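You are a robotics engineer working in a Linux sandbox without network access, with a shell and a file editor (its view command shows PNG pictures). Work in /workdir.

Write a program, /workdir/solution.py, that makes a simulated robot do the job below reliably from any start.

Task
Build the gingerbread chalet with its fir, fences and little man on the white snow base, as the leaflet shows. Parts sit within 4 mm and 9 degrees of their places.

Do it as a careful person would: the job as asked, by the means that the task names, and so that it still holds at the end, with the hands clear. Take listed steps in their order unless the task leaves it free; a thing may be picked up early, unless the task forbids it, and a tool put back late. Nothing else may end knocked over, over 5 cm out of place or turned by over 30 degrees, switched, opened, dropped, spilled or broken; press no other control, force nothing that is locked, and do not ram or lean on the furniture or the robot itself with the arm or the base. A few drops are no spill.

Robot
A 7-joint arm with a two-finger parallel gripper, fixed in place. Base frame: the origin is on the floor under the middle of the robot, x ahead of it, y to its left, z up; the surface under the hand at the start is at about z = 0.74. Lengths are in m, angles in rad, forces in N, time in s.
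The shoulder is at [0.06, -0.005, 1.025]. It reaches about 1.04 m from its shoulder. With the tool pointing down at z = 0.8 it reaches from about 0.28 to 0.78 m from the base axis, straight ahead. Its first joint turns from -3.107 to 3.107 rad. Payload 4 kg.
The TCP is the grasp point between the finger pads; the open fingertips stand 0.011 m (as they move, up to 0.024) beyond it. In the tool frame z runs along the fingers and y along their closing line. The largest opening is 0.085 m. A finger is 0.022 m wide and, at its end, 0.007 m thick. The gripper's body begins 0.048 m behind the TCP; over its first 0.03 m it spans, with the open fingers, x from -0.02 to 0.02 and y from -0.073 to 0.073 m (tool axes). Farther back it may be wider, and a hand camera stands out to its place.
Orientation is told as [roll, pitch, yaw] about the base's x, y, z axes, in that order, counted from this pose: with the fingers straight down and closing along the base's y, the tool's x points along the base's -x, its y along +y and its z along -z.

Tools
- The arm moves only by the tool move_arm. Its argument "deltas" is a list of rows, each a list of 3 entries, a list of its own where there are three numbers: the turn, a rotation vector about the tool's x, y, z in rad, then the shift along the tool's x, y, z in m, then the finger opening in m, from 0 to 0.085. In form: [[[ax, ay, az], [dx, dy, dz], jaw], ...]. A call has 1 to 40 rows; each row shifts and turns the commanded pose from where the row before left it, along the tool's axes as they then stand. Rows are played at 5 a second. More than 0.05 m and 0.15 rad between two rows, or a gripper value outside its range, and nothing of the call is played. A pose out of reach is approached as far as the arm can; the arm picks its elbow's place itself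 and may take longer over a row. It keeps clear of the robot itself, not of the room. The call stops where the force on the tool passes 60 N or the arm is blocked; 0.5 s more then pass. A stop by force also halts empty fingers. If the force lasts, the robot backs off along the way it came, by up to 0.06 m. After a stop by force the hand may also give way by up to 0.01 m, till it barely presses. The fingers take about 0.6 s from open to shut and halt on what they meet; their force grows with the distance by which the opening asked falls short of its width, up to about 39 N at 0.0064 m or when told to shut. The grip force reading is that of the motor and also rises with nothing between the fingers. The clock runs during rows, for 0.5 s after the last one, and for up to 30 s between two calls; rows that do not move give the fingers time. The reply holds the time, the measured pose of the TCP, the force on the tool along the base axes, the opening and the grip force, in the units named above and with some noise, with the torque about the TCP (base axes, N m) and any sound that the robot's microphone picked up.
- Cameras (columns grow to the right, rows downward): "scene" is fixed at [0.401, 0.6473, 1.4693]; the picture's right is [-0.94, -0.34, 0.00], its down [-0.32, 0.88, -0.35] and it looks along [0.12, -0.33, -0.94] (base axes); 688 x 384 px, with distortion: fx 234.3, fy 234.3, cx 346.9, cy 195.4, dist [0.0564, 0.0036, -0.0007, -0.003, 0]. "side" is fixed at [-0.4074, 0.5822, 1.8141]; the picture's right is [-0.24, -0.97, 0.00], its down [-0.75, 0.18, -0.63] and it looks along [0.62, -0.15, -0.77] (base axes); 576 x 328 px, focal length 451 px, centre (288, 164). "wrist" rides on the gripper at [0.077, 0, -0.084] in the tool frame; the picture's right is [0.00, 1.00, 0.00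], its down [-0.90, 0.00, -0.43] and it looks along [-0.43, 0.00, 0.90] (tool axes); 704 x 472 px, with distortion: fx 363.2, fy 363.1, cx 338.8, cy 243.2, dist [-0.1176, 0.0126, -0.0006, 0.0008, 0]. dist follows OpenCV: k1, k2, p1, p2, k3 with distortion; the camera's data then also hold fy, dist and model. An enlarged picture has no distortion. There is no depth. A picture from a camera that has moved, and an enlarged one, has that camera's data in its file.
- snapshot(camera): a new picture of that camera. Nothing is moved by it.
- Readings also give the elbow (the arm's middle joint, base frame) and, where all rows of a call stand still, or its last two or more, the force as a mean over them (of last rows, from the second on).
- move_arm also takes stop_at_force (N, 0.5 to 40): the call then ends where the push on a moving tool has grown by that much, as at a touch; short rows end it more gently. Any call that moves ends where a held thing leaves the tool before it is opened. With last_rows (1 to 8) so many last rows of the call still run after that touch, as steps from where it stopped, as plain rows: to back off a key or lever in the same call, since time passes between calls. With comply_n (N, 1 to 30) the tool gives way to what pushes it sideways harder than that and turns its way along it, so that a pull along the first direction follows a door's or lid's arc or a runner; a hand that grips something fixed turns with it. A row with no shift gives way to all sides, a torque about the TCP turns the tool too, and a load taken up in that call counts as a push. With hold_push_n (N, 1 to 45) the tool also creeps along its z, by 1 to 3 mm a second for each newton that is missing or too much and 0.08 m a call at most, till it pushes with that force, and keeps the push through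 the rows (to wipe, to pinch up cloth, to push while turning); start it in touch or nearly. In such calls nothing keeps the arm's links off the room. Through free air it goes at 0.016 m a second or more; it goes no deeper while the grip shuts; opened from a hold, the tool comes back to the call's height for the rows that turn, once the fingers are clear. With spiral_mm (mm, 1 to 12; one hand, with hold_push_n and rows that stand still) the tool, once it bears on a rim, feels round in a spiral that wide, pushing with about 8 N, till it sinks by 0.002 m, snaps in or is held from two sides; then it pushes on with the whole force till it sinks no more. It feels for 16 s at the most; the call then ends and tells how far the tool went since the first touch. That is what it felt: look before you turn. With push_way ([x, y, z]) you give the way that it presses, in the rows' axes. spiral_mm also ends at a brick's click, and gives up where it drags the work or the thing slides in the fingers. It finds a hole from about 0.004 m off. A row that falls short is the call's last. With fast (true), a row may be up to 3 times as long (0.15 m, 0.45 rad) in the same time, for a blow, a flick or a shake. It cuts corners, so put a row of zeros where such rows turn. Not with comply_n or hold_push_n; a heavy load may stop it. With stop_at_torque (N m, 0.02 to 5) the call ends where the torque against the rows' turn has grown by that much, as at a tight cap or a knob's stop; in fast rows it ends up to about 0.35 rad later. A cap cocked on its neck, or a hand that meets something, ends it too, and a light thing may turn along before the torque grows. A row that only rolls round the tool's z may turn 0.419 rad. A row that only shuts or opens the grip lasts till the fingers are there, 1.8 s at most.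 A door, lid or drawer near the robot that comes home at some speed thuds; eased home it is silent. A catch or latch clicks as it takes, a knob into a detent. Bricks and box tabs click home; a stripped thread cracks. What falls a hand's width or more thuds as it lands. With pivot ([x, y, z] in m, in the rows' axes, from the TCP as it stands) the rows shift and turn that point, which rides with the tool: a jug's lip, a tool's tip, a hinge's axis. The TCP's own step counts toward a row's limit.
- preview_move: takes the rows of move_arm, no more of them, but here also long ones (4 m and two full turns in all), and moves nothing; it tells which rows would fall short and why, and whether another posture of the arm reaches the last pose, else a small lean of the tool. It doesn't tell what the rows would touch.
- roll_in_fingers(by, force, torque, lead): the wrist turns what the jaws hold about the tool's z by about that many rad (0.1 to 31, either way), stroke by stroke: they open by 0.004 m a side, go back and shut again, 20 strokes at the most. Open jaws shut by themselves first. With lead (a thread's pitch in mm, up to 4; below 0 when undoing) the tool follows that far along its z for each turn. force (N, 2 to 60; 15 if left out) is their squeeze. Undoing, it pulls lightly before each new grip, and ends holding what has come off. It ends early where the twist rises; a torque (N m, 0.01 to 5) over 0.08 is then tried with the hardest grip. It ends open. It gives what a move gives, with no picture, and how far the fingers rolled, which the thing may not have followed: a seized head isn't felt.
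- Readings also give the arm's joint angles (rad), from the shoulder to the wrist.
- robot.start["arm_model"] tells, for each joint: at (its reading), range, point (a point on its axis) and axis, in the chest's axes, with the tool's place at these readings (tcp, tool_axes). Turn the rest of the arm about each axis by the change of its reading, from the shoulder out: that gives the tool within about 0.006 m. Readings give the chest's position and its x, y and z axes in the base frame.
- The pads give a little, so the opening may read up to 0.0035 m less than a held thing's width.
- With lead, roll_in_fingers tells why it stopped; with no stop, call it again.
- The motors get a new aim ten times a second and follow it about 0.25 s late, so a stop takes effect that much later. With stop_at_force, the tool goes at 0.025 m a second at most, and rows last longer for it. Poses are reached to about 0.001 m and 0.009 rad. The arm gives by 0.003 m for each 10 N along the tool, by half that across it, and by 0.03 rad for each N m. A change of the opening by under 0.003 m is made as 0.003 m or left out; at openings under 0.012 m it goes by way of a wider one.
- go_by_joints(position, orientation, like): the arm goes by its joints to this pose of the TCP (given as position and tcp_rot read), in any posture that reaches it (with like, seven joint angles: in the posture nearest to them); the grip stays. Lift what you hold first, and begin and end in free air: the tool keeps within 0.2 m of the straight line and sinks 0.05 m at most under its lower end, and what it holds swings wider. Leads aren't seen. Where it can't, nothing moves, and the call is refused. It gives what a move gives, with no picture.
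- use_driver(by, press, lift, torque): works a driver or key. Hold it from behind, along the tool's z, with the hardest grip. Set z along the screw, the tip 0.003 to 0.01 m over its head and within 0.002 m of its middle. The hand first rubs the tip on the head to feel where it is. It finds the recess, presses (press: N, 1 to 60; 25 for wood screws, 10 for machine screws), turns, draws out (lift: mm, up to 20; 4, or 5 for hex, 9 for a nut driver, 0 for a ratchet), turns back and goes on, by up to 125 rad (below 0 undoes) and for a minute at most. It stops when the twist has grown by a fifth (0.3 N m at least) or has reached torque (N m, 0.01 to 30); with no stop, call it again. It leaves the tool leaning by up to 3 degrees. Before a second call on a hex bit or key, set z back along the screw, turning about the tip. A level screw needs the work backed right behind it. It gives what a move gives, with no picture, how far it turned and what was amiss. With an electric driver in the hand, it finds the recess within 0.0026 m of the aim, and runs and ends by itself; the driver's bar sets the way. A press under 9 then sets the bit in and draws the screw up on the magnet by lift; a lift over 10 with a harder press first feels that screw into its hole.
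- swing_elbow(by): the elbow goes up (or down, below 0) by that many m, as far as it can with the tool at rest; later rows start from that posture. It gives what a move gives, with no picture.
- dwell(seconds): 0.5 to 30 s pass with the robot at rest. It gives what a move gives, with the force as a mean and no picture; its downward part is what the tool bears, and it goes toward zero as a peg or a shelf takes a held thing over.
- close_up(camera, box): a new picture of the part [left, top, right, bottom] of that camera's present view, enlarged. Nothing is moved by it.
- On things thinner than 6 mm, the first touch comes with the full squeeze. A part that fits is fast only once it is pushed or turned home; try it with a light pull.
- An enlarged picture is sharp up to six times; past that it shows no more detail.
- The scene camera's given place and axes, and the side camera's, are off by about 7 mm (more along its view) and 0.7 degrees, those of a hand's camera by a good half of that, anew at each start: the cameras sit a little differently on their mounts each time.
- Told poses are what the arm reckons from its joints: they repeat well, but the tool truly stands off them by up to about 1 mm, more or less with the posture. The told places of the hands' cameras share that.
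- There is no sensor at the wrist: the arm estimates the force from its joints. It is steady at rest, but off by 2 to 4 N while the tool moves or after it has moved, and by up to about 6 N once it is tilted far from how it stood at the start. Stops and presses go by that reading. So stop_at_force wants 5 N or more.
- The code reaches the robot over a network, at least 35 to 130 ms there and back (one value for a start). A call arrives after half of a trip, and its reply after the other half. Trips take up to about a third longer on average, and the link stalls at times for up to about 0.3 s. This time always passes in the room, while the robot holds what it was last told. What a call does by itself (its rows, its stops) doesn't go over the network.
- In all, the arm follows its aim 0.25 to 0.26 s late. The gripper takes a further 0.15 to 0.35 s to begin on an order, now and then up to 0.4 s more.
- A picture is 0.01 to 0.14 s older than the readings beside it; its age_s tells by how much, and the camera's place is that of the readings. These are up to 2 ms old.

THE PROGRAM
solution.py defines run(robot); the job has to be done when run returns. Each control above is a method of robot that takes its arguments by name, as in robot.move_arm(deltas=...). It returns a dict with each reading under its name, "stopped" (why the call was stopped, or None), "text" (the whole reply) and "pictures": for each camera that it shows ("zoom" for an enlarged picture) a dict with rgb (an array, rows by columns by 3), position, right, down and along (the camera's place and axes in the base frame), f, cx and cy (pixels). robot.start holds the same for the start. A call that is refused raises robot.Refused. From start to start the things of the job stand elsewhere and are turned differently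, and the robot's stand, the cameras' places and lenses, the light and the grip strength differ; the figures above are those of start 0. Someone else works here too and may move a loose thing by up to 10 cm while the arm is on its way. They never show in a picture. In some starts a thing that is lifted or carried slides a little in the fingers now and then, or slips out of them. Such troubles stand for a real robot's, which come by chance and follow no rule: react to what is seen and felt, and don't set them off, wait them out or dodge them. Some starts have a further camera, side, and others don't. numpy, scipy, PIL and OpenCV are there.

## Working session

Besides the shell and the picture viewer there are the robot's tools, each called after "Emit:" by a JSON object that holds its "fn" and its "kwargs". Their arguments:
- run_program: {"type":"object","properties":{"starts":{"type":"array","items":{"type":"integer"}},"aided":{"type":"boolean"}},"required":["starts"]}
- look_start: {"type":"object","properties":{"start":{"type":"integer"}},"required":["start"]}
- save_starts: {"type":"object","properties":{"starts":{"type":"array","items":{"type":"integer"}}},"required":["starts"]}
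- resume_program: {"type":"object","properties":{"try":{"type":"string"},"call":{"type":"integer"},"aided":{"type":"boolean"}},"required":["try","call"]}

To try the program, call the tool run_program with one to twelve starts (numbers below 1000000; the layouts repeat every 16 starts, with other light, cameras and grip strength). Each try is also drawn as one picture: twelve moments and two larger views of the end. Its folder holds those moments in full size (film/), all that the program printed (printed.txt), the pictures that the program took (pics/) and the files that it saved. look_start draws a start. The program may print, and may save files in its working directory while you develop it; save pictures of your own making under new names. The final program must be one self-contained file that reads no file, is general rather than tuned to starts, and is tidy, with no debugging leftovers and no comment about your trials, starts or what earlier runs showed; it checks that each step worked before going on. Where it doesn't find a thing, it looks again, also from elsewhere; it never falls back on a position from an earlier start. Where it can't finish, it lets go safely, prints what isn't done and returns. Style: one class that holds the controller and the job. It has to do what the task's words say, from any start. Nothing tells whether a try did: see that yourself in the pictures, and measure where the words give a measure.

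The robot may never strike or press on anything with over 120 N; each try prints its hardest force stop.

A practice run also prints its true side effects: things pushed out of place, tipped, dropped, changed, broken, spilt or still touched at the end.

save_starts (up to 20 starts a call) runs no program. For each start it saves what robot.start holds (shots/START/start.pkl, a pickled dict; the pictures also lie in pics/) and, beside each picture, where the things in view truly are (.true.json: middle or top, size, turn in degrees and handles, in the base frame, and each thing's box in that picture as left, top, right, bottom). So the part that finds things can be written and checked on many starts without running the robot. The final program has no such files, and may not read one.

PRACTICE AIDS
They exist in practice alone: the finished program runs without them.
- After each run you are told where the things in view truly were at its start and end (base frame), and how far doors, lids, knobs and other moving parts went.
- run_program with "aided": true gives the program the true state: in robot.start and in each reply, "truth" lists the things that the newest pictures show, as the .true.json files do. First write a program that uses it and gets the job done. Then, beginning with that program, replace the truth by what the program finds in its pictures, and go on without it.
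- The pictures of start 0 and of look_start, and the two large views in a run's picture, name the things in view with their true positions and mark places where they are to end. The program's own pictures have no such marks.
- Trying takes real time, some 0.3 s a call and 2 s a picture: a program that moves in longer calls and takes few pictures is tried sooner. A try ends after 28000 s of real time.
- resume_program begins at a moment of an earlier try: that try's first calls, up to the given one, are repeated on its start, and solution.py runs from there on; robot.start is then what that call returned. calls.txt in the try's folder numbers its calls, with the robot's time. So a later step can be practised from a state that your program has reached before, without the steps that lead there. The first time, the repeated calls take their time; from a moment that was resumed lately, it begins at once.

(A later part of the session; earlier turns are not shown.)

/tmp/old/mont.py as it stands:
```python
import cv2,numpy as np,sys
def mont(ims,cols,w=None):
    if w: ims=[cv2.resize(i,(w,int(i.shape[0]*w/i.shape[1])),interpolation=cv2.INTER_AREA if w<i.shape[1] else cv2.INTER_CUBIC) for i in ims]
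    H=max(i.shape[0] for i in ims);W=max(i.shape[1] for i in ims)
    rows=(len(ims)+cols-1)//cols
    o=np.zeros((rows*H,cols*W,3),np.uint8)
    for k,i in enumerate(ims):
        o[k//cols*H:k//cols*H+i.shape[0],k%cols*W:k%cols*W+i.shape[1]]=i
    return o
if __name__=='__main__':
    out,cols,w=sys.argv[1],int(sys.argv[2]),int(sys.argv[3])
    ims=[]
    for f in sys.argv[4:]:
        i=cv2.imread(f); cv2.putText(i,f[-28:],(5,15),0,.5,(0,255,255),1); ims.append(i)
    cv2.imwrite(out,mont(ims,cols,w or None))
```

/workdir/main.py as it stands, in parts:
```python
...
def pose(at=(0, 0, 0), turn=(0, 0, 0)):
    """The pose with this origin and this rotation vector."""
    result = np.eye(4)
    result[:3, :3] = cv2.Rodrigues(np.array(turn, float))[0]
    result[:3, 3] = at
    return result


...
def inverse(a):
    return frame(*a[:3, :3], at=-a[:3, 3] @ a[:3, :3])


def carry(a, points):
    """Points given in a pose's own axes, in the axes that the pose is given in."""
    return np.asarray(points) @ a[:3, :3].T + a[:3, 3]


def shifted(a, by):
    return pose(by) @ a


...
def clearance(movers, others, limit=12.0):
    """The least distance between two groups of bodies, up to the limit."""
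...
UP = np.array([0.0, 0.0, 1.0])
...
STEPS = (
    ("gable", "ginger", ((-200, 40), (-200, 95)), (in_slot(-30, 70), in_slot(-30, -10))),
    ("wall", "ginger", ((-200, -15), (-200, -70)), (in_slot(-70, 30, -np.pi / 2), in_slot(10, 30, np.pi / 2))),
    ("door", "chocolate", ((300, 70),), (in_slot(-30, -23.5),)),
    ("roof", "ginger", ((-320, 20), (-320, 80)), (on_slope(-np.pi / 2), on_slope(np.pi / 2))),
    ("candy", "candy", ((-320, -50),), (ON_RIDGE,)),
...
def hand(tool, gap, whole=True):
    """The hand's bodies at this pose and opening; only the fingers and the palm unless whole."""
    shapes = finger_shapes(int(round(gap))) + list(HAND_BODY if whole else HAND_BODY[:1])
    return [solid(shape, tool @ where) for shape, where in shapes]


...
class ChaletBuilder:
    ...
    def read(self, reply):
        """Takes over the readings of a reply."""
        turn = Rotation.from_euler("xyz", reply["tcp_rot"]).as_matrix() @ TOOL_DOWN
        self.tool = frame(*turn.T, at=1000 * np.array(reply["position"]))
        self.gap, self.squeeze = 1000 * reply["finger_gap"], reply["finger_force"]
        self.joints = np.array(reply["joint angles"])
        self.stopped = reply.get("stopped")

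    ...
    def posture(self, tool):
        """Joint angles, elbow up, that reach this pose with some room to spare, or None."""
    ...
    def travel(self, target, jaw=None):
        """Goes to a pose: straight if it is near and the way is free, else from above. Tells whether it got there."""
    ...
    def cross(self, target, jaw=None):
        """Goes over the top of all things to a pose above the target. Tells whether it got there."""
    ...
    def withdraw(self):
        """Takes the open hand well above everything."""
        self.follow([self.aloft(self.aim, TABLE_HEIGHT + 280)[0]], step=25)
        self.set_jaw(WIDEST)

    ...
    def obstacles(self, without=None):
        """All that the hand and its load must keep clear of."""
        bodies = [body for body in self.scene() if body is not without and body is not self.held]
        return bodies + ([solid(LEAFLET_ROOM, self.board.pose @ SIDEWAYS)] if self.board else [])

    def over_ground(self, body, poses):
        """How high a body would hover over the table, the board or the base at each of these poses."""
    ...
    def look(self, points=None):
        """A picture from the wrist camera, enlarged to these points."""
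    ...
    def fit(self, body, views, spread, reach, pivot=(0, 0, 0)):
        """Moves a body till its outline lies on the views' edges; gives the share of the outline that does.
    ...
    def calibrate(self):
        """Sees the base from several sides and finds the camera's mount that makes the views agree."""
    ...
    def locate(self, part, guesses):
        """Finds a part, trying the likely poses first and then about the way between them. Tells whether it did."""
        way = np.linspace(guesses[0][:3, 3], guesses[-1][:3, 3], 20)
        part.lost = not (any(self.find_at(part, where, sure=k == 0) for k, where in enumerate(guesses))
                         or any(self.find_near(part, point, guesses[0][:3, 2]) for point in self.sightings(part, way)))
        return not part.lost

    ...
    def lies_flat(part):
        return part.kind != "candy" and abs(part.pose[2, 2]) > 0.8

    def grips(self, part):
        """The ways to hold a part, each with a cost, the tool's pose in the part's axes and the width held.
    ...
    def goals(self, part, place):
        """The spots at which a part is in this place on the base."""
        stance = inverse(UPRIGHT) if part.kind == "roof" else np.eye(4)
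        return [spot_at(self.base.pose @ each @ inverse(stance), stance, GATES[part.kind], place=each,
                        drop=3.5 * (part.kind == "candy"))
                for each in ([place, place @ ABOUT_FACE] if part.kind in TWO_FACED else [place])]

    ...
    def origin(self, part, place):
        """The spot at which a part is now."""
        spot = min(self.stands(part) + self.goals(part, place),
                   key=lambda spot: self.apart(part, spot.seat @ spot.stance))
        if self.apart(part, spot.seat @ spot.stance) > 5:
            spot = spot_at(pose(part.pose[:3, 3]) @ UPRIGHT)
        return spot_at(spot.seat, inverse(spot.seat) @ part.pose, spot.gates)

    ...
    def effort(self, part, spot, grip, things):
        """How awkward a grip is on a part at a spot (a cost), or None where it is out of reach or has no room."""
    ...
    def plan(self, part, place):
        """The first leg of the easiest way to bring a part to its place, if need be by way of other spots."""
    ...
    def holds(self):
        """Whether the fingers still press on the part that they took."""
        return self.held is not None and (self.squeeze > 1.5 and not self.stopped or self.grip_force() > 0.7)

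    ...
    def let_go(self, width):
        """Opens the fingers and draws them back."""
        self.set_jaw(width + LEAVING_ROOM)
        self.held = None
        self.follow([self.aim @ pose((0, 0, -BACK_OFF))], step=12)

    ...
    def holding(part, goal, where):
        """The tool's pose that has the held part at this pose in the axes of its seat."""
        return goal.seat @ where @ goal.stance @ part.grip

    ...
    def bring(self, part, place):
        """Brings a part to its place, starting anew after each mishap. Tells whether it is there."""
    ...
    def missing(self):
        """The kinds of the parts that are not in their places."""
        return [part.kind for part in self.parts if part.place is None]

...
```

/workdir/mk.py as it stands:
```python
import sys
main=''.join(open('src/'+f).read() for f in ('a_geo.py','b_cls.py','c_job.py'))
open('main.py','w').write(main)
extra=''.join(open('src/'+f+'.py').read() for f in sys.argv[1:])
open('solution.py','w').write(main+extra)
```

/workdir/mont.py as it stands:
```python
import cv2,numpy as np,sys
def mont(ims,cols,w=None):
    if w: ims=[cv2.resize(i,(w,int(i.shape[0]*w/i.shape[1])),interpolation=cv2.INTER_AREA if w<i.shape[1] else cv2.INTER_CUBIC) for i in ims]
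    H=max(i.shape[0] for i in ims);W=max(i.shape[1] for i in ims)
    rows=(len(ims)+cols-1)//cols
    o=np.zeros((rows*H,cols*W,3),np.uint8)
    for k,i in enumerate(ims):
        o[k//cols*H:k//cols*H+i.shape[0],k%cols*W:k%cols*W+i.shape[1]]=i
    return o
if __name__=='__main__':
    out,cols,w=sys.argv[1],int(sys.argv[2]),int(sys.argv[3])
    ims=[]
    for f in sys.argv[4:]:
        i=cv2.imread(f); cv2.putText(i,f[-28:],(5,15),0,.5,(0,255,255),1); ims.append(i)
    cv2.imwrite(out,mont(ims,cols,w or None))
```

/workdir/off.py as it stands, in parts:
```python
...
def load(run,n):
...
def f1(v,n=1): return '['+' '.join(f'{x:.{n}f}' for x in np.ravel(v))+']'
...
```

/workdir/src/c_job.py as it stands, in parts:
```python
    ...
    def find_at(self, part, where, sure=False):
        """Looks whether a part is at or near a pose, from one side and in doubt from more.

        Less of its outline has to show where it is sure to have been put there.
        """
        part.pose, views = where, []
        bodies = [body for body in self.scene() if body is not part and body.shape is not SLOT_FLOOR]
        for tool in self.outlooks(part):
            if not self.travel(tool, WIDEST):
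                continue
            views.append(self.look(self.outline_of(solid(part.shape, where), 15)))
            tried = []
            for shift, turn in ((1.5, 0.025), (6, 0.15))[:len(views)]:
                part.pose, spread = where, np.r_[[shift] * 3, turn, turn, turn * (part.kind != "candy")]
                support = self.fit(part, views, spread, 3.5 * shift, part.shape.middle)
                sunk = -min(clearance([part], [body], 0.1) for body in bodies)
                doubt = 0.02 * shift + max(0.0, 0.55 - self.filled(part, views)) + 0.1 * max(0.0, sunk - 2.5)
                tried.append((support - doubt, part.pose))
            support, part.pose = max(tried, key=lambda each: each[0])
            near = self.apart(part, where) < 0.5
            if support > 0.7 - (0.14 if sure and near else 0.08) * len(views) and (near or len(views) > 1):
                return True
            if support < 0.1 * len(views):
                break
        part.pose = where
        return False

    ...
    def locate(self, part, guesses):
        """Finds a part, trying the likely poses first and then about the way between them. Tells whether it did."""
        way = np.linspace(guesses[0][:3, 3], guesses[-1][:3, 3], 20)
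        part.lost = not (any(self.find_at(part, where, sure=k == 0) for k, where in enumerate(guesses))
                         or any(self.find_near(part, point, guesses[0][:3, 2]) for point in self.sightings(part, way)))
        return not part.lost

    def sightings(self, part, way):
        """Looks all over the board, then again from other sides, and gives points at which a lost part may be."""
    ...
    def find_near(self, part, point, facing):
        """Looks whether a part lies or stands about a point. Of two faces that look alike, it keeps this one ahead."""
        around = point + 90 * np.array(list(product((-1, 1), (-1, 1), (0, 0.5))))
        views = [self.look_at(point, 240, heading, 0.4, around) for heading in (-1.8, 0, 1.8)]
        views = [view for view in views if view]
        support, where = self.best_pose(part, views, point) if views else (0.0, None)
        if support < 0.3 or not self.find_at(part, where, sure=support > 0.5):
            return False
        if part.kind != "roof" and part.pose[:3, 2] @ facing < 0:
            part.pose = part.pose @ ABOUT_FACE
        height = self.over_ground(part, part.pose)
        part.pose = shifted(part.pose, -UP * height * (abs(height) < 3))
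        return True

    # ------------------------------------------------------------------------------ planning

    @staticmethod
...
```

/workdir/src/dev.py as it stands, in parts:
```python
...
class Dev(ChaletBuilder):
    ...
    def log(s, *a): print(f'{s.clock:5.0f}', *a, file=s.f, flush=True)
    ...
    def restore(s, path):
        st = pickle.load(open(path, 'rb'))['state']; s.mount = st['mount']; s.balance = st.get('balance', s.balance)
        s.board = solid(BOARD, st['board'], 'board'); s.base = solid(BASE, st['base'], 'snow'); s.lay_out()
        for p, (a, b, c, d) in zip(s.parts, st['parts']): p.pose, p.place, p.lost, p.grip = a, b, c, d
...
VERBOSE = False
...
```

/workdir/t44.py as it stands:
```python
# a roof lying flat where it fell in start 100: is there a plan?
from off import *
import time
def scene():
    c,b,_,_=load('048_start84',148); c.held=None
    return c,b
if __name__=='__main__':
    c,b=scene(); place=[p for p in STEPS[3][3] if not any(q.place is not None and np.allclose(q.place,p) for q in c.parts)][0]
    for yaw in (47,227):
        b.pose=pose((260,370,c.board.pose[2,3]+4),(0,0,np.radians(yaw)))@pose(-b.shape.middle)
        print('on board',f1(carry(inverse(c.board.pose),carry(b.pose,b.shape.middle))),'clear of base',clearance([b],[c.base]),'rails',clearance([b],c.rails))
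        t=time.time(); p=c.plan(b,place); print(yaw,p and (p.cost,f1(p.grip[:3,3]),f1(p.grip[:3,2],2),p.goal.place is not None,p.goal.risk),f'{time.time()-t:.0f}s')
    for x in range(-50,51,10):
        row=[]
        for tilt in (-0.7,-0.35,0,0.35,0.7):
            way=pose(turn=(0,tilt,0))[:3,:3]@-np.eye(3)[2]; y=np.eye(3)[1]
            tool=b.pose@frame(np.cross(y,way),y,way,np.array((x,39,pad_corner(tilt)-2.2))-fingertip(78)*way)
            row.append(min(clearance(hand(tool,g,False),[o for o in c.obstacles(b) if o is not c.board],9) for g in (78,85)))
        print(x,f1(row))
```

View /workdir/runs/058_start100/film.png

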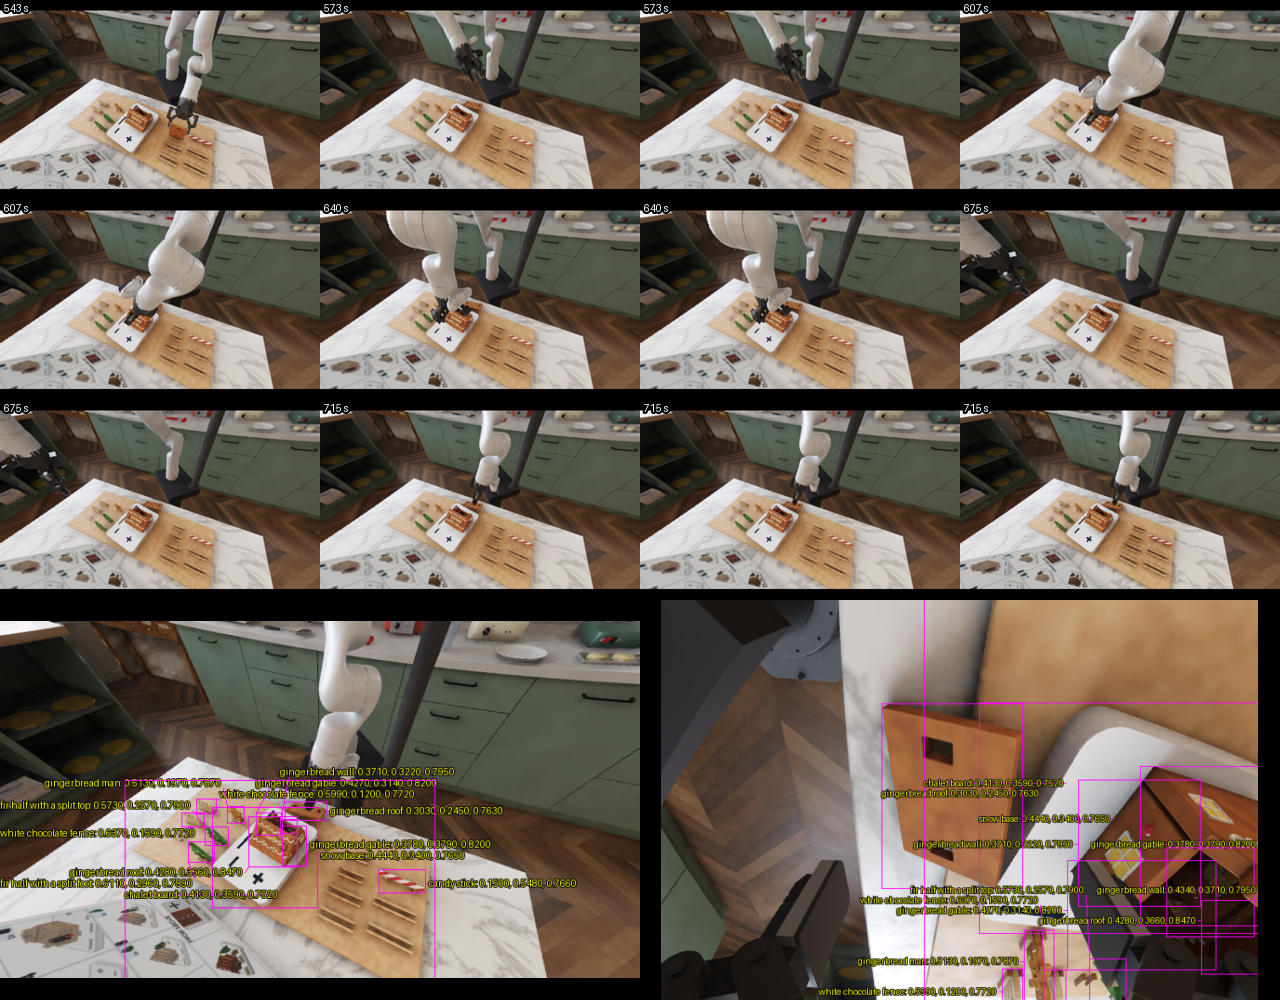

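```bash
cd /workdir && cat off.py; ls runs/058_start100/F*.pk | tail -2; tail -8 runs/058_start100/log.txt | cut -c1-160
```

```text
import pickle,sys,cv2,numpy as np
import main
from main import *
from mont import mont
class R:
    def __init__(s,n=0): s.start=pickle.load(open(f'shots/{n}/start.pkl','rb'))
def load(run,n):
    d=pickle.load(open(f'runs/{run}/F{n:03d}.pk','rb')); st=d['state']
    c=ChaletBuilder(R()); c.mount=st['mount']; c.balance=st.get('balance',c.balance)
    c.base=solid(BASE,st['base'],'snow')
    if st['board'] is not None:
        c.board=solid(BOARD,st['board'],'board'); c.lay_out()
        for p,(a,b,l,g) in zip(c.parts,st['parts']): p.pose,p.place,p.lost,p.grip=a,b,l,g
    views=[]
    for v in d['views']:
        rgb=cv2.imread(f"runs/{run}/L{v['n']:03d}.png")[:,:,::-1]
        w=c.view_of(dict(rgb=rgb,f=v['focal'],cx=v['centre'][0]+.5,cy=v['centre'][1]+.5),v['pose']); w.rgb=rgb; w.tool=v['tool']; w.gap=v['gap']; w.hand=hand(v['tool'],v['gap'],False); views.append(w)
    body=c.base if d['who']=='base' else c.board if d['who']=='board' else c.parts[d['who']]
    if st.get('held') is not None: c.held=c.parts[st['held']]; n=len(c.held.shape.points); c.held.trim=np.r_[st.get('trim',[]),np.zeros(n)][:n]
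    return c,body,views,d
def wire(view,bodies,k=1.5,im=None):
    if im is None: im=cv2.resize(np.ascontiguousarray(view.rgb[:,:,::-1]),None,fx=k,fy=k,interpolation=cv2.INTER_CUBIC)
    for body in bodies:
        s=body.shape
        for loop in s.loops:
            for z,col in ((s.low[2],(255,255,0)),(s.high[2],(0,255,255))):
                p=(project(view,carry(body.pose,np.c_[loop,np.full(len(loop),z)]))+.5)*k-.5
                cv2.polylines(im,[np.int32(p*16)],True,col,1,cv2.LINE_AA,4)
    return im
def f1(v,n=1): return '['+' '.join(f'{x:.{n}f}' for x in np.ravel(v))+']'
def d6(a,b):
    d=difference(a,b); return f1(d[:3],2)+f1(d[3:]*1000,0)
def overlay(c,body,view,k=1.0):
    im=cv2.resize(np.ascontiguousarray(view.rgb[:,:,::-1]),None,fx=k,fy=k,interpolation=cv2.INTER_CUBIC); e=c.edges(body,view,1.2)
    if e:
        ok=(e.strength[:,abs(np.arange(-60,61)*e.pitch[0,0])<max(.3,e.blur[0,0])].max(1)>.25)
        for (u,v),g in zip((project(view,e.points)+.5)*k-.5,ok): cv2.circle(im,(int(u*16),int(v*16)),20,(0,255,0) if g else (255,0,255),-1,cv2.LINE_AA,4)
    return im
runs/058_start100/F036.pk
runs/058_start100/F037.pk
  700 fit36 L[12, 13, 14] roof 0.15/532 [-0.00 -0.17 8.73][-175 30 79]
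  700   filled 0.82
  715 fit37 L[15] roof 0.86/261 [-0.47 0.77 -0.76][-4 0 0]
  715   filled 0.76
  715 FIND c75 roof True 0.32 [-0.47 0.77 -0.76][-4 0 0]
  715 located True [303.6 244.8 763.0]
  715 BRING c75 roof False
  715 brought False
```

```bash
cd /workdir && cat > t45.py <<'EOF'
from off import *
import time
c,b,views,d=load('058_start100',37)
c.fit(b,views,(1.5,1.5,1.5,.025,.025,.025),5,b.shape.middle)
place=[p for p in STEPS[3][3] if not any(q.place is not None and np.allclose(q.place,p) for q in c.parts)][0]
print('axes',f1(b.pose[:3,0],2),f1(b.pose[:3,1],2),f1(b.pose[:3,2],2),'flat',c.lies_flat(b))
print('corners on board',np.round(carry(inverse(c.board.pose),carry(b.pose,[(x,y,0) for x in(-58,58) for y in (0,78)]))))
things=c.obstacles(b); o=c.origin(b,place)
n=0
for g in c.grips(b):
    t=b.pose@g.tool
    if -t[2,2]<0.4 or g.width<70: continue
    cl=[min(clearance(hand(t@pose((0,0,-by)),gap),[ob],9) for by in (0,20,55) for gap in (85,)) for ob in (c.table,c.board,c.base,b)]
    n+=1
    if n%3==0: print(f1(g.tool[:3,3],0),f1(t[:3,2],2),f1(cl),c.posture(t) is not None,c.effort(b,o,g,things))
EOF
python3 t45.py | head -50
```

```text
axes [-0.80 0.61 -0.00] [-0.53 -0.69 -0.49] [-0.30 -0.39 0.87] flat True
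corners on board [[  55. -116.   30.]
 [  64. -184.   -9.]
 [ -60. -131.   29.]
 [ -51. -199.   -9.]]
[-9 39 11] [-0.54 0.72 -0.44] [-4.2 9.0 8.2 3.5] True None
[-9 39 12] [-0.54 0.72 -0.44] [-7.0 -5.9 9.0 3.5] True None
[-8 39 12] [-0.42 0.71 -0.56] [-3.2 9.0 8.3 3.5] True None
[-8 39 13] [-0.42 0.71 -0.56] [-2.2 0.6 9.0 3.5] True None
[-7 39 12] [-0.28 0.69 -0.67] [-2.9 9.0 9.0 3.5] True None
[-7 39 13] [-0.28 0.69 -0.67] [-1.9 9.0 9.0 3.5] True None
[-5 39 12] [-0.14 0.64 -0.76] [-2.6 9.0 9.0 3.5] True None
[-5 39 14] [-0.14 0.64 -0.76] [-1.7 9.0 9.0 3.5] True None
[-4 39 12] [0.01 0.57 -0.82] [-2.5 9.0 9.0 3.5] False None
[-4 39 13] [0.01 0.57 -0.82] [-1.5 9.0 9.0 3.5] False None
[-2 39 12] [0.16 0.49 -0.86] [-2.3 9.0 9.0 3.5] False None
[-2 39 13] [0.16 0.49 -0.86] [-1.4 9.0 9.0 3.5] False None
[-0 39 10] [0.30 0.39 -0.87] [-2.4 9.0 9.0 3.5] False None
[-0 39 12] [0.30 0.39 -0.87] [-1.4 9.0 9.0 3.5] False None
[2 39 12] [0.43 0.28 -0.86] [-2.4 9.0 9.0 3.5] False None
[2 39 13] [0.43 0.28 -0.86] [-1.4 9.0 9.0 3.5] False None
[4 39 12] [0.55 0.16 -0.82] [-2.5 9.0 9.0 3.5] False None
[4 39 13] [0.55 0.16 -0.82] [-1.6 9.0 9.0 3.5] False None
[5 39 12] [0.66 0.03 -0.75] [-2.7 9.0 9.0 3.5] False None
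[5 39 14] [0.66 0.03 -0.75] [-1.7 9.0 9.0 3.5] False None
[7 39 12] [0.74 -0.09 -0.67] [-2.9 9.0 9.0 3.5] True None
[7 39 13] [0.74 -0.09 -0.67] [-2.0 9.0 9.0 3.5] True None
[8 39 12] [0.80 -0.22 -0.56] [-3.3 9.0 9.0 3.5] True None
[8 39 13] [0.80 -0.22 -0.56] [-2.3 9.0 9.0 3.5] True None
[9 39 11] [0.84 -0.33 -0.43] [-8.8 -3.0 9.0 3.5] True None
[9 39 12] [0.84 -0.33 -0.43] [-3.6 9.0 9.0 3.5] True None
[-27 39 12] [-0.54 0.72 -0.44] [-3.2 9.0 6.7 3.5] True None
[3 39 12] [-0.54 0.72 -0.44] [-7.0 -5.9 6.2 3.5] True None
[-39 39 13] [-0.28 0.69 -0.67] [-1.8 9.0 5.7 3.5] True None
[-24 39 13] [-0.28 0.69 -0.67] [-1.9 9.0 7.7 3.5] True None
[21 39 13] [-0.28 0.69 -0.67] [-2.0 9.0 9.0 3.5] True None
[-35 39 13] [0.01 0.57 -0.82] [-1.4 9.0 6.3 3.5] False None
[10 39 13] [0.01 0.57 -0.82] [-1.6 9.0 9.0 3.5] False None
[25 39 13] [0.01 0.57 -0.82] [-1.6 9.0 9.0 3.5] False None
[-15 39 12] [0.30 0.39 -0.87] [-1.3 9.0 8.6 3.5] False None
[15 39 12] [0.30 0.39 -0.87] [-1.5 9.0 9.0 3.5] False None
[-25 39 13] [0.55 0.16 -0.82] [-1.4 9.0 8.5 3.5] False None
[-10 39 13] [0.55 0.16 -0.82] [-1.5 9.0 9.0 3.5] False None
[35 39 13] [0.55 0.16 -0.82] [-1.7 9.0 9.0 3.5] False None
[-21 39 13] [0.74 -0.09 -0.67] [-1.9 9.0 7.9 3.5] False None
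[24 39 13] [0.74 -0.09 -0.67] [-2.0 9.0 9.0 3.5] True None
[39 39 13] [0.74 -0.09 -0.67] [-2.1 9.0 9.0 3.5] True None
[-3 39 12] [0.84 -0.33 -0.43] [-7.8 -4.0 9.0 3.5] True None
[27 39 12] [0.84 -0.33 -0.43] [-3.7 9.0 9.0 3.5] True None
```

```bash
cd /workdir && cat > src/exp10.py <<'EOF'


START = 100; VERBOSE = True
def run(robot):
    c = Dev(robot); mount = c.mount
    c.restore('/workdir/runs/048_start84/F167.pk'); c.mount = mount
    part = [p for p in c.parts if p.kind == 'roof' and p.place is None][0]
    place = [p for p in STEPS[3][3] if not any(q.place is not None and np.allclose(q.place, p) for q in c.parts)][0]
    part.grip = pickle.load(open('/workdir/runs/048_start84/F168.pk', 'rb'))['state']['parts'][[k for k, p in enumerate(c.parts) if p is part][0]][3]
    c.held, c.jaw, c.adrift, home = part, 76.4, False, c.tool
    goal = c.goals(part, place)[0]; c.log('grip', f1(part.grip[:3, 3]), f1(part.grip[:3, 2], 2), f1(carry(c.tool @ inverse(part.grip), part.shape.middle)), c.gap, c.squeeze)
    c.look()
    follow = c.follow
    def stepwise(path, jaw=None, step=35.0, rest=0, **o):
        if len(path) < 3: return follow(path, jaw, step, rest, **o)
        for k in range(0, len(path), 4):
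            ok = follow(path[k:k + 4], jaw, step, rest, **o); c.look()
            if c.squeeze < 0.5: raise KeyboardInterrupt
        return ok
    c.follow = stepwise
    try: c.log('CROSS', c.cross(c.holding(part, goal, pose((0, 31.5, 0)))), c.holds())
    except KeyboardInterrupt: pass
EOF
python3 mk.py dev exp10; sed -n 360,378p runs/055_start100/calls.txt
```

```text
360 530.3 s move_arm
361 530.3 s close_up
362 531.2 s move_arm
363 533.9 s move_arm
364 535.1 s move_arm
365 536.0 s move_arm
366 537.1 s move_arm
367 538.1 s move_arm
368 539.2 s move_arm
369 540.0 s move_arm
370 540.7 s move_arm
371 541.4 s move_arm
372 543.0 s move_arm
373 545.2 s move_arm
374 553.8 s move_arm
375 558.5 s move_arm
376 559.2 s move_arm
377 559.9 s move_arm
378 560.7 s move_arm
```

Emit:
{"fn": "resume_program", "kwargs": {"try": "055_start100", "call": 373, "aided": true}}

```text
start 100: the program ran to its end; ended at 566 s after 22 calls; force stops 0; side effects: chalet roof is still touched; picture: runs/059_start100/film.png
truly, at the start (base frame, m): snow base middle [0.444, 0.34, 0.765], turned 37.0 degrees; gingerbread gable middle [0.299, 0.527, 0.805], turned -45.0 degrees; gingerbread wall middle [0.221, 0.449, 0.781], turned -45.0 degrees; gingerbread roof middle [0.199, 0.597, 0.791], turned -45.0 degrees; white chocolate fence middle [0.599, 0.12, 0.772], turned -45.0 degrees; gingerbread gable middle [0.337, 0.567, 0.805], turned -45.0 degrees; gingerbread wall middle [0.26, 0.488, 0.781], turned -45.0 degrees; gingerbread roof middle [0.241, 0.64, 0.791], turned -45.0 degrees; white chocolate fence middle [0.637, 0.159, 0.772], turned -45.0 degrees; candy stick middle [0.15, 0.548, 0.766], turned -126.0 degrees; chocolate door middle [0.676,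 0.198, 0.779], turned -45.0 degrees; fir half with a split top middle [0.573, 0.257, 0.79], turned -45.0 degrees; fir half with a split foot middle [0.611, 0.296, 0.799], turned -45.0 degrees; gingerbread man middle [0.513, 0.197, 0.787], turned -45.0 degrees; chalet board middle [0.413, 0.359, 0.752], turned -45.0 degrees
truly, at the end (base frame, m): snow base middle [0.444, 0.34, 0.765], turned 37.0 degrees; gingerbread gable middle [0.378, 0.378, 0.819], turned -143.0 degrees; gingerbread roof middle [0.427, 0.365, 0.847], turned 127.0 degrees; white chocolate fence middle [0.599, 0.12, 0.772], turned -45.0 degrees; gingerbread gable middle [0.426, 0.314, 0.819], turned -143.0 degrees; gingerbread wall middle [0.371, 0.322, 0.795], turned -53.0 degrees; gingerbread roof middle [0.361, 0.317, 0.93], turned -53.0 degrees; white chocolate fence middle [0.637, 0.159, 0.772], turned -45.0 degrees; candy stick middle [0.15, 0.548, 0.766], turned -167.0 degrees; fir half with a split top middle [0.573, 0.257, 0.79], turned -45.0 degrees; fir half with a split foot middle [0.611, 0.296, 0.799], turned -45.0 degrees; gingerbread man middle [0.513, 0.197, 0.787], turned -45.0 degrees; chalet board middle [0.413, 0.359, 0.752], turned -45.0 degrees; chalet leaflet middle [0.627, 0.58, 0.873], turned -55.0 degrees
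```

```bash
cd /workdir; cut -c1-170 runs/059_start100/log.txt | head -50; ls runs/059_start100/L*
```

```text
  545 grip [7.5 39.0 12.0] [-0.64 0.00 -0.77] [257.3 488.6 1016.1] 76.0 4.2
  545    TRUE new gingerbread wall [434 371 795] -53.0 0
  545    TRUE held off [0.9 -0.2 -2.2] in tool [-4.1 -0.2 15.1] 35.0 90
  546  mv c2 True [248.9 480.1 1023.4] err [0.0 0.2 -0.1][0 0 0] F [0.4 -0.2 -2.9] gap 76.0 3.8 {}
  548  mv c3 True [307.1 384.6 964.9] err [0.6 0.0 0.9][2 -5 2] F [-1.2 0.8 -2.0] gap 76.0 3.8 {}
  548    TRUE held off [1.0 -0.7 -2.2] in tool [-4.1 -0.7 15.1] -52.0 74
  551  mv c5 True [315.3 290.5 913.8] err [0.7 0.3 1.1][1 -1 2] F [-1.4 1.1 -1.0] gap 76.0 4.2 {}
  551    TRUE held off [1.0 -0.5 -1.9] in tool [-4.0 -0.5 14.8] -86.0 55
  553  mv c7 True [283.1 221.0 876.7] err [0.5 0.0 1.0][-0 -3 2] F [1.8 0.3 0.1] gap 76.0 4.2 {}
  553    TRUE held off [-1.2 0.2 -4.6] in tool [-4.0 0.2 18.4] -127.0 44
  555  mv c9 True [234.1 193.2 858.3] err [1.4 0.3 1.1][-4 -2 2] F [0.7 0.0 -1.7] gap 76.0 3.6 {}
  555    TRUE held off [-1.3 0.4 -4.0] in tool [-3.6 0.4 18.0] -172.0 48
  557  mv c11 True [195.0 207.2 858.8] err [1.4 -0.4 1.1][-1 2 -1] F [2.3 -2.2 -1.3] gap 76.0 4.2 {}
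  557    TRUE held off [-1.2 0.7 -4.2] in tool [-3.8 0.7 18.0] 128.0 58
  559  mv c13 True [191.8 250.2 875.5] err [1.1 -0.2 0.8][1 1 -1] F [0.2 -2.8 -0.4] gap 76.0 4.0 {}
  559    TRUE held off [-1.8 -0.4 -3.7] in tool [-3.0 -0.4 18.0] 55.0 64
  562  mv c15 True [238.5 294.3 903.5] err [1.0 0.2 0.9][4 1 0] F [-0.2 -1.5 -1.1] gap 76.0 3.9 {}
  562    TRUE held off [-1.1 -0.1 -3.8] in tool [-3.5 -0.1 17.6] 0.0 60
  564  mv c17 True [330.9 307.3 934.7] err [1.2 -0.1 0.4][-1 -0 3] F [-3.5 -0.6 -1.4] gap 76.0 3.8 {}
  564    TRUE held off [-1.4 -0.4 -3.7] in tool [-3.3 -0.4 17.8] -43.0 49
  565  mv c19 True [358.6 302.5 942.8] err [1.0 -0.3 0.7][-0 -1 -0] F [-1.6 0.4 -1.3] gap 76.0 4.0 {}
  565    TRUE held off [-1.2 -0.7 -4.0] in tool [-3.6 -0.7 17.9] -53.0 45
  566 CROSS True True
runs/059_start100/L001.png
runs/059_start100/L002.png
runs/059_start100/L003.png
runs/059_start100/L004.png
runs/059_start100/L005.png
runs/059_start100/L006.png
runs/059_start100/L007.png
runs/059_start100/L008.png
runs/059_start100/L009.png
runs/059_start100/L010.png
```

```bash
cd /workdir && cat > src/exp12.py <<'EOF'


START = 100
def run(robot):
    c = Dev(robot); mount = c.mount
    c.restore('/workdir/runs/048_start84/F167.pk'); c.mount = mount
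    part = [p for p in c.parts if p.kind == 'roof' and p.place is None][0]
    place = [p for p in STEPS[3][3] if not any(q.place is not None and np.allclose(q.place, p) for q in c.parts)][0]
    part.grip = pickle.load(open('/workdir/runs/048_start84/F168.pk', 'rb'))['state']['parts'][[k for k, p in enumerate(c.parts) if p is part][0]][3]
    c.held, c.jaw, c.adrift = part, 76.4, False
    options = []
    for up in (12, 20, 30, 45):
        for yaw in (47, 227):
            flat = pose((260, 370, c.board.pose[2, 3] + 4), (0, 0, np.radians(yaw))) @ pose(-part.shape.middle)
            tool = shifted(flat, up * UP) @ part.grip
            if c.posture(tool) is not None and clearance(c.load(tool, 85), c.obstacles()) > 4: options.append((flat, tool, up, yaw))
    flat, tool, up, yaw = options[0]; c.log('lay', up, yaw, c.travel(tool), c.holds())
    c.let_go(78); part.pose = flat
    c.withdraw(); c.calibrate()
    for p in c.parts:
        if p.place is not None: p.pose = c.base.pose @ p.place
    try:
        c.log('located', c.locate(part, [flat, part.stand]), f1(carry(part.pose, part.shape.middle)))
        c.log('brought', c.bring(part, place))
    except Exception: c.log(traceback.format_exc())
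    c.withdraw(); print(c.missing())
EOF
python3 mk.py dev exp12
```

```text
(no output)
```

Emit:
{"fn": "resume_program", "kwargs": {"try": "055_start100", "call": 373}}

```text
start 100: the program crashed; ended at 545 s after 1 calls; force stops 0; side effects: chalet roof is still touched; picture: runs/060_start100/film.png
truly, at the start (base frame, m): snow base middle [0.444, 0.34, 0.765], turned 37.0 degrees; gingerbread gable middle [0.299, 0.527, 0.805], turned -45.0 degrees; gingerbread wall middle [0.221, 0.449, 0.781], turned -45.0 degrees; gingerbread roof middle [0.199, 0.597, 0.791], turned -45.0 degrees; white chocolate fence middle [0.599, 0.12, 0.772], turned -45.0 degrees; gingerbread gable middle [0.337, 0.567, 0.805], turned -45.0 degrees; gingerbread wall middle [0.26, 0.488, 0.781], turned -45.0 degrees; gingerbread roof middle [0.241, 0.64, 0.791], turned -45.0 degrees; white chocolate fence middle [0.637, 0.159, 0.772], turned -45.0 degrees; candy stick middle [0.15, 0.548, 0.766], turned -126.0 degrees; chocolate door middle [0.676, 0.198, 0.779], turned -45.0 degrees; fir half with a split top middle [0.573, 0.257, 0.79], turned -45.0 degrees; fir half with a split foot middle [0.611, 0.296, 0.799], turned -45.0 degrees; gingerbread man middle [0.513, 0.197, 0.787], turned -45.0 degrees; chalet board middle [0.413, 0.359, 0.752], turned -45.0 degrees
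truly, at the end (base frame, m): snow base middle [0.444, 0.34, 0.765], turned 37.0 degrees; gingerbread gable middle [0.378, 0.378, 0.819], turned -143.0 degrees; gingerbread wall middle [0.434, 0.371, 0.795], turned -53.0 degrees; gingerbread roof middle [0.427, 0.365, 0.847], turned 127.0 degrees; white chocolate fence middle [0.599, 0.12, 0.772], turned -45.0 degrees; gingerbread gable middle [0.426, 0.314, 0.819], turned -143.0 degrees; gingerbread wall middle [0.371, 0.322, 0.795], turned -53.0 degrees; gingerbread roof middle [0.259, 0.49, 1.017], turned 39.0 degrees; white chocolate fence middle [0.637, 0.159, 0.772], turned -45.0 degrees; candy stick middle [0.15, 0.548, 0.766], turned -167.0 degrees; chocolate door middle [0.434, 0.303, 0.793], turned 37.0 degrees; fir half with a split top middle [0.573, 0.257, 0.79], turned -45.0 degrees; fir half with a split foot middle [0.611, 0.296, 0.799], turned -45.0 degrees; gingerbread man middle [0.513, 0.197, 0.787], turned -45.0 degrees; chalet board middle [0.413, 0.359, 0.752], turned -45.0 degrees; chalet leaflet middle [0.627, 0.58, 0.873], turned -55.0 degrees
Traceback (most recent call last):
  File "solution.py", line 1664, in run
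    flat, tool, up, yaw = options[0]; c.log('lay', up, yaw, c.travel(tool), c.holds())
                          ~~~~~~~^^^
IndexError: list index out of range
```

```bash
cd /workdir && cat > t46.py <<'EOF'
from off import *
c,b,_,_=load('048_start84',168); c.gap=76
print(c.held is b, f1(b.grip[:3,3]), f1(b.grip[:3,2],2))
for up in (12,20,30,45,60):
  for yaw in (47,227):
    for lean in (0,0.15,0.3,-0.15,-0.3):
        flat = pose((260, 370, c.board.pose[2, 3] + 4), (0, 0, np.radians(yaw))) @ pose(turn=(0,lean,0))@ pose(-b.shape.middle)
        tool = shifted(flat, up * UP) @ b.grip
        cl=clearance(c.load(tool, 85), c.obstacles())
        if cl>2: print(up,yaw,lean,c.posture(tool) is not None, round(cl,1))
EOF
python3 t46.py | head -40; python3 t44.py | head -5
```

```text
True [7.5 39.0 12.0] [-0.64 0.00 -0.77]
12 227 0 False 3.1
12 227 0.15 False 3.8
12 227 -0.15 False 2.5
20 227 0 False 6.0
20 227 0.15 False 6.7
20 227 0.3 False 3.7
20 227 -0.15 False 5.2
20 227 -0.3 True 3.0
30 227 0 False 11.0
30 227 0.15 False 11.9
30 227 0.3 False 11.5
30 227 -0.15 False 10.4
30 227 -0.3 True 10.4
45 47 -0.3 False 7.4
45 227 0 False 12.0
45 227 0.15 False 12.0
45 227 0.3 False 12.0
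45 227 -0.15 True 12.0
45 227 -0.3 False 12.0
60 47 -0.15 False 4.6
60 47 -0.3 False 12.0
60 227 0 False 12.0
60 227 0.15 False 12.0
60 227 0.3 False 12.0
60 227 -0.15 True 12.0
60 227 -0.3 False 12.0
on board [-116.6 -98.9 4.0] clear of base 10.402488979500516 rails 9.177421040062383
47 (np.float64(7.77001668029821), '[-15.0 39.0 11.6]', '[0.00 0.00 -1.00]', False, 1.0) 9s
on board [-116.6 -98.9 4.0] clear of base 10.402488979500475 rails 9.17742104006244
227 (np.float64(7.771156880711324), '[15.0 39.0 11.6]', '[0.00 0.00 -1.00]', False, 1.0) 9s
-50 [-0.9 -3.0 -3.3 -3.9 -5.2]
```

```bash
cd /workdir && python3 - <<'EOF'
s=open('src/exp12.py').read()
a=s.index("    options = []"); b=s.index("    c.let_go(78)")
s=s[:a]+"""    centre = pose((260, 370, c.board.pose[2, 3] + 4), (0, 0, np.radians(227)))
    flat = centre @ pose(-part.shape.middle)
    c.log('lay', c.travel(shifted(centre @ pose(turn=(0, -0.3, 0)) @ pose(-part.shape.middle), 22 * UP) @ part.grip), c.holds())
"""+s[b:]
open('src/exp12.py','w').write(s)
EOF
python3 mk.py dev exp12
```

```text
(no output)
```

Emit:
{"fn": "resume_program", "kwargs": {"try": "055_start100", "call": 373}}

```text
start 100: the program ran to its end; ended at 716 s after 82 calls; force stops 0; side effects: none; picture: runs/061_start100/film.png
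truly, at the start (base frame, m): snow base middle [0.444, 0.34, 0.765], turned 37.0 degrees; gingerbread gable middle [0.299, 0.527, 0.805], turned -45.0 degrees; gingerbread wall middle [0.221, 0.449, 0.781], turned -45.0 degrees; gingerbread roof middle [0.199, 0.597, 0.791], turned -45.0 degrees; white chocolate fence middle [0.599, 0.12, 0.772], turned -45.0 degrees; gingerbread gable middle [0.337, 0.567, 0.805], turned -45.0 degrees; gingerbread wall middle [0.26, 0.488, 0.781], turned -45.0 degrees; gingerbread roof middle [0.241, 0.64, 0.791], turned -45.0 degrees; white chocolate fence middle [0.637, 0.159, 0.772], turned -45.0 degrees; candy stick middle [0.15, 0.548, 0.766], turned -126.0 degrees; chocolate door middle [0.676, 0.198, 0.779], turned -45.0 degrees; fir half with a split top middle [0.573, 0.257, 0.79], turned -45.0 degrees; fir half with a split foot middle [0.611, 0.296, 0.799], turned -45.0 degrees; gingerbread man middle [0.513, 0.197, 0.787], turned -45.0 degrees; chalet board middle [0.413, 0.359, 0.752], turned -45.0 degrees
truly, at the end (base frame, m): snow base middle [0.444, 0.34, 0.765], turned 37.0 degrees; gingerbread gable middle [0.378, 0.378, 0.819], turned -143.0 degrees; gingerbread roof middle [0.427, 0.365, 0.847], turned 127.0 degrees; white chocolate fence middle [0.599, 0.12, 0.772], turned -45.0 degrees; gingerbread gable middle [0.426, 0.314, 0.819], turned -143.0 degrees; gingerbread wall middle [0.371, 0.322, 0.795], turned -53.0 degrees; gingerbread roof middle [0.505, 0.111, 0.756], turned -90.0 degrees; white chocolate fence middle [0.637, 0.159, 0.772], turned -45.0 degrees; candy stick middle [0.15, 0.548, 0.766], turned 156.0 degrees; chocolate door middle [0.434, 0.303, 0.793], turned 37.0 degrees; fir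 half with a split top middle [0.573, 0.257, 0.79], turned -45.0 degrees; fir half with a split foot middle [0.611, 0.296, 0.799], turned -45.0 degrees; gingerbread man middle [0.513, 0.197, 0.787], turned -45.0 degrees; chalet board middle [0.413, 0.359, 0.752], turned -45.0 degrees
['roof', 'candy', 'lower_fir', 'upper_fir', 'fence', 'fence', 'man']
```

```bash
cd /workdir; cut -c1-190 runs/061_start100/log.txt | tail -32; tail -3 runs/061_start100/printed.txt
```

```text
  625 PICK c48 roof [15 39 12] [0.00 0.00 -1.00] [-1.00 0.00 0.00] cost 7.77 False real 78
  643 fit10 L[9] roof 0.81/319 [-0.02 -0.02 -0.07][-3 -1 -3]
  643   filled 0.79
  647  settle 0 [0.0 -0.1 -0.5] [-2 -5 0] F [-0.2 -0.1 1.5]
  652  grasp True 76.8/2.2 76.0/4.5 76.0/4.3 76.0/5.0 76.0/4.9
  654 PICK -> True
  654 PUT c62 roof False
  660 fit11 L[10] roof* 0.60/268 [-0.21 0.11 0.02][-1 -0 -5]
  660 fit12 L[10] roof* 0.68/268 [-0.36 -0.00 -0.52][0 -5 0]
  660 fit13 L[10] roof* 0.60/268 [-0.21 0.11 0.02][-1 -0 -5]
  660 fit14 L[10] roof* 0.68/268 [-0.36 -0.00 -0.52][0 -5 0]
  660  watch [-0.57 0.12 -0.50][-1 -5 -5] F [-0.5 0.3 -0.3] 76.0/3.9
  667 fit15 L[11] roof* 0.77/269 [0.11 0.10 -0.00][0 -0 3]
  667 fit16 L[11] roof* 0.89/269 [0.03 0.00 -0.06][0 -1 -0]
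  667 fit17 L[11] roof* 0.62/268 [0.13 0.04 -0.00][0 -0 3]
  667 fit18 L[11] roof* 0.82/269 [-0.30 0.00 -0.51][0 -3 -0]
  667  watch [0.14 0.10 -0.06][0 -1 3] F [1.3 -1.0 0.2] 76.0/4.7
  669 fit19 L[12] roof* 0.86/269 [0.07 0.09 -0.01][0 -0 2]
  669 fit20 L[12] roof* 0.87/269 [-0.02 -0.00 0.06][-0 1 0]
  669 fit21 L[12] roof* 0.62/268 [0.10 0.02 -0.08][2 0 2]
  669 fit22 L[12] roof* 0.79/269 [-0.37 0.00 -0.28][0 -1 -0]
  669  watch [0.06 0.09 0.05][0 1 2] F [-0.1 -0.4 0.0] 76.0/4.5
  670 fit23 L[13] roof* 0.86/269 [0.03 0.02 -0.05][1 0 1]
  670 fit24 L[13] roof* 0.88/269 [0.05 0.00 -0.12][0 -0 -0]
  670  watch [0.08 0.02 -0.17][1 -0 1] F [2.0 -1.7 0.0] 76.0/3.7
  670  went_in True [-0.32 0.14 -0.22][1 -0 -4] lag -0.6 -0.1
  670 PUT -> True
  683 fit25 L[14] roof 0.84/259 [-0.08 0.28 -0.22][-2 -0 1]
  683   filled 0.70
  683 FIND c79 roof True 0.10 [-0.08 0.28 -0.22][-2 -0 1]
  683 BRING c79 roof False
  683 brought False
['roof', 'candy', 'lower_fir', 'upper_fir', 'fence', 'fence', 'man']
```

```bash
cd /workdir && cat > t47.py <<'EOF'
from off import *
import time
c,b,views,d=load('061_start100',25)
meant=b.pose.copy()
c.fit(b,views,d['spread'],d['reach'],d['pivot']); seen=b.pose.copy()
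place=[p for p in STEPS[3][3] if not any(q.place is not None and np.allclose(q.place,p) for q in c.parts)][0]
for name,where in (('meant',meant),('seen',seen),('snapped',shifted(seen,-UP*c.over_ground(b,seen)))):
    b.pose=where; t=time.time(); p=c.plan(b,place)
    print(name,'over ground %.2f'%c.over_ground(b,where),p and (round(p.cost,2),f1(p.grip[:3,3]),f1(p.grip[:3,2],2),p.goal.place is not None,p.goal.risk,f1(carry(inverse(c.board.pose),p.goal.seat[:3,3]),0)),f'{time.time()-t:.0f}s')
EOF
python3 t47.py
```

```text
meant over ground 0.00 (np.float64(1.47), '[-3.7 39.0 13.3]', '[0.34 0.00 -0.94]', True, 0.0, '[-8 -74 69]') 2s
seen over ground -0.36 None 56s
snapped over ground 0.00 (np.float64(1.47), '[-3.7 39.0 13.3]', '[0.34 0.00 -0.94]', True, 0.0, '[-8 -74 69]') 1s
```

```bash
cd /workdir && cp -r src src_bak16 && python3 - <<'EOF'
s=open('src/c_job.py').read()
old="""        height = self.over_ground(part, part.pose)
        part.pose = shifted(part.pose, -UP * height * (abs(height) < 3))
        return True
"""
assert s.count(old)==1
s=s.replace(old,"        return True\n")
old="""        return not part.lost

    def sightings"""
new="""        height = self.over_ground(part, part.pose)
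        if abs(height) < 3:  # it rests on the ground
            part.pose = shifted(part.pose, -height * UP)
        return not part.lost

    def sightings"""
assert s.count(old)==1
s=s.replace(old,new)
open('src/c_job.py','w').write(s)
EOF
cat slides.py; python3 slides.py 2>&1 | tail -30
```

```text
import re,sys,glob,numpy as np
for run in sys.argv[1:]:
    out=[]; kind=None; k=0
    for line in open(f'runs/{run}/log.txt'):
        m=re.search(r'PICK c\d+ (\w+)',line)
        if m: kind=m[1]; k=0
        m=re.search(r'watch \[(.*?)\]\[(.*?)\]',line)
        if m:
            k+=1; d=np.array(m[1].split(),float); a=np.array(m[2].split(),float)
            if (k==1 and (np.abs(d).max()>2 or np.abs(a).max()>30)): out.append(f'{kind[:3]}{k}:{d.round(1).tolist()}{a.astype(int).tolist()}'.replace(' ',''))
    ap=[f'{m[1][:2]}{m[2]}' for m in re.finditer(r'FIND c\d+ (\w+) \w+ ([\d.]+)',open(f'runs/{run}/log.txt').read()) if float(m[2])>0.4]
    gr=[f'{m[1][0]}{m[2].count("/")}' for m in re.finditer(r'grasp (\w+) (.*)',open(f'runs/{run}/log.txt').read()) if m[2].count('/')>20 or m[1]=='False']
    print(run[-7:],*out,'| apart',*ap,'| grasp',*gr)
```

```bash
cd /workdir && python3 slides.py $(ls runs | grep -E "^(044|046|048|054)_") 2>&1 | sed 's/| grasp.*//' | cut -c1-230
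```

```text
start48 | apart ro0.51 ma0.44 
start49 | apart ro0.43 fe0.42 
start50 | apart ro0.46 
start51 gab1:[1.8,2.4,-0.0][-1,1,4] | apart fe0.46 ma0.60 
start52 | apart up0.47 fe0.45 
start53 roo1:[3.3,-0.8,-3.2][0,3,-8] | apart ga0.41 
start54 | apart up0.43 
start55 | apart ro0.41 ma0.66 
start56 | apart 
start57 | apart ma0.63 
start61 roo1:[-5.0,-0.6,-1.4][-2,10,4] | apart ma0.66 
start63 wal1:[0.2,2.2,-0.3][0,-4,1] | apart wa0.41 
start62 | apart ro0.42 ro0.78 
start64 | apart up0.43 
start65 | apart wa0.54 fe0.46 ma0.45 
start66 | apart lo0.42 ma0.58 
start67 roo1:[-5.3,0.0,0.3][3,2,13] roo1:[-5.3,0.8,0.3][3,2,-71] | apart ro0.53 ro0.50 up0.50 fe0.46 
start68 | apart 
start69 | apart 
start70 | apart up0.46 
start71 roo1:[2.8,0.4,-6.0][0,51,3] | apart 
start72 | apart ro0.50 ma0.46 
start73 roo1:[-2.7,0.3,-0.0][-3,4,-2] | apart ro0.41 ro0.42 ro0.44 fe0.50 
start74 | apart ma0.41 
start75 | apart ga0.78 ro0.77 
start76 gab1:[2.2,-0.2,-0.2][2,-6,6] gab1:[2.1,-0.2,-0.6][2,-1,7] | apart fe0.42 fe0.41 ma0.46 
start77 | apart ma0.71 
start78 | apart ro0.63 ma0.61 
start79 | apart up0.45 ma0.44 
start80 | apart ro0.51 up0.42 ma0.42 
start81 | apart ca0.49 
start82 roo1:[0.2,-0.6,-2.4][1,-8,-2] | apart ma0.46 
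start83 roo1:[-8.4,1.0,0.0][0,5,-95] | apart ro0.49 up0.49 ma0.56 
start84 roo1:[-5.6,-0.1,-0.1][0,3,4] | apart up0.46 fe0.45 ma0.41 
start85 | apart ga0.42 ro0.47 
start86 | apart 
start75 | apart ro0.55 
start87 | apart ro0.41 up0.48 fe0.48 ma0.53 
start88 | apart ma0.47 
start89 | apart ro0.42 
```

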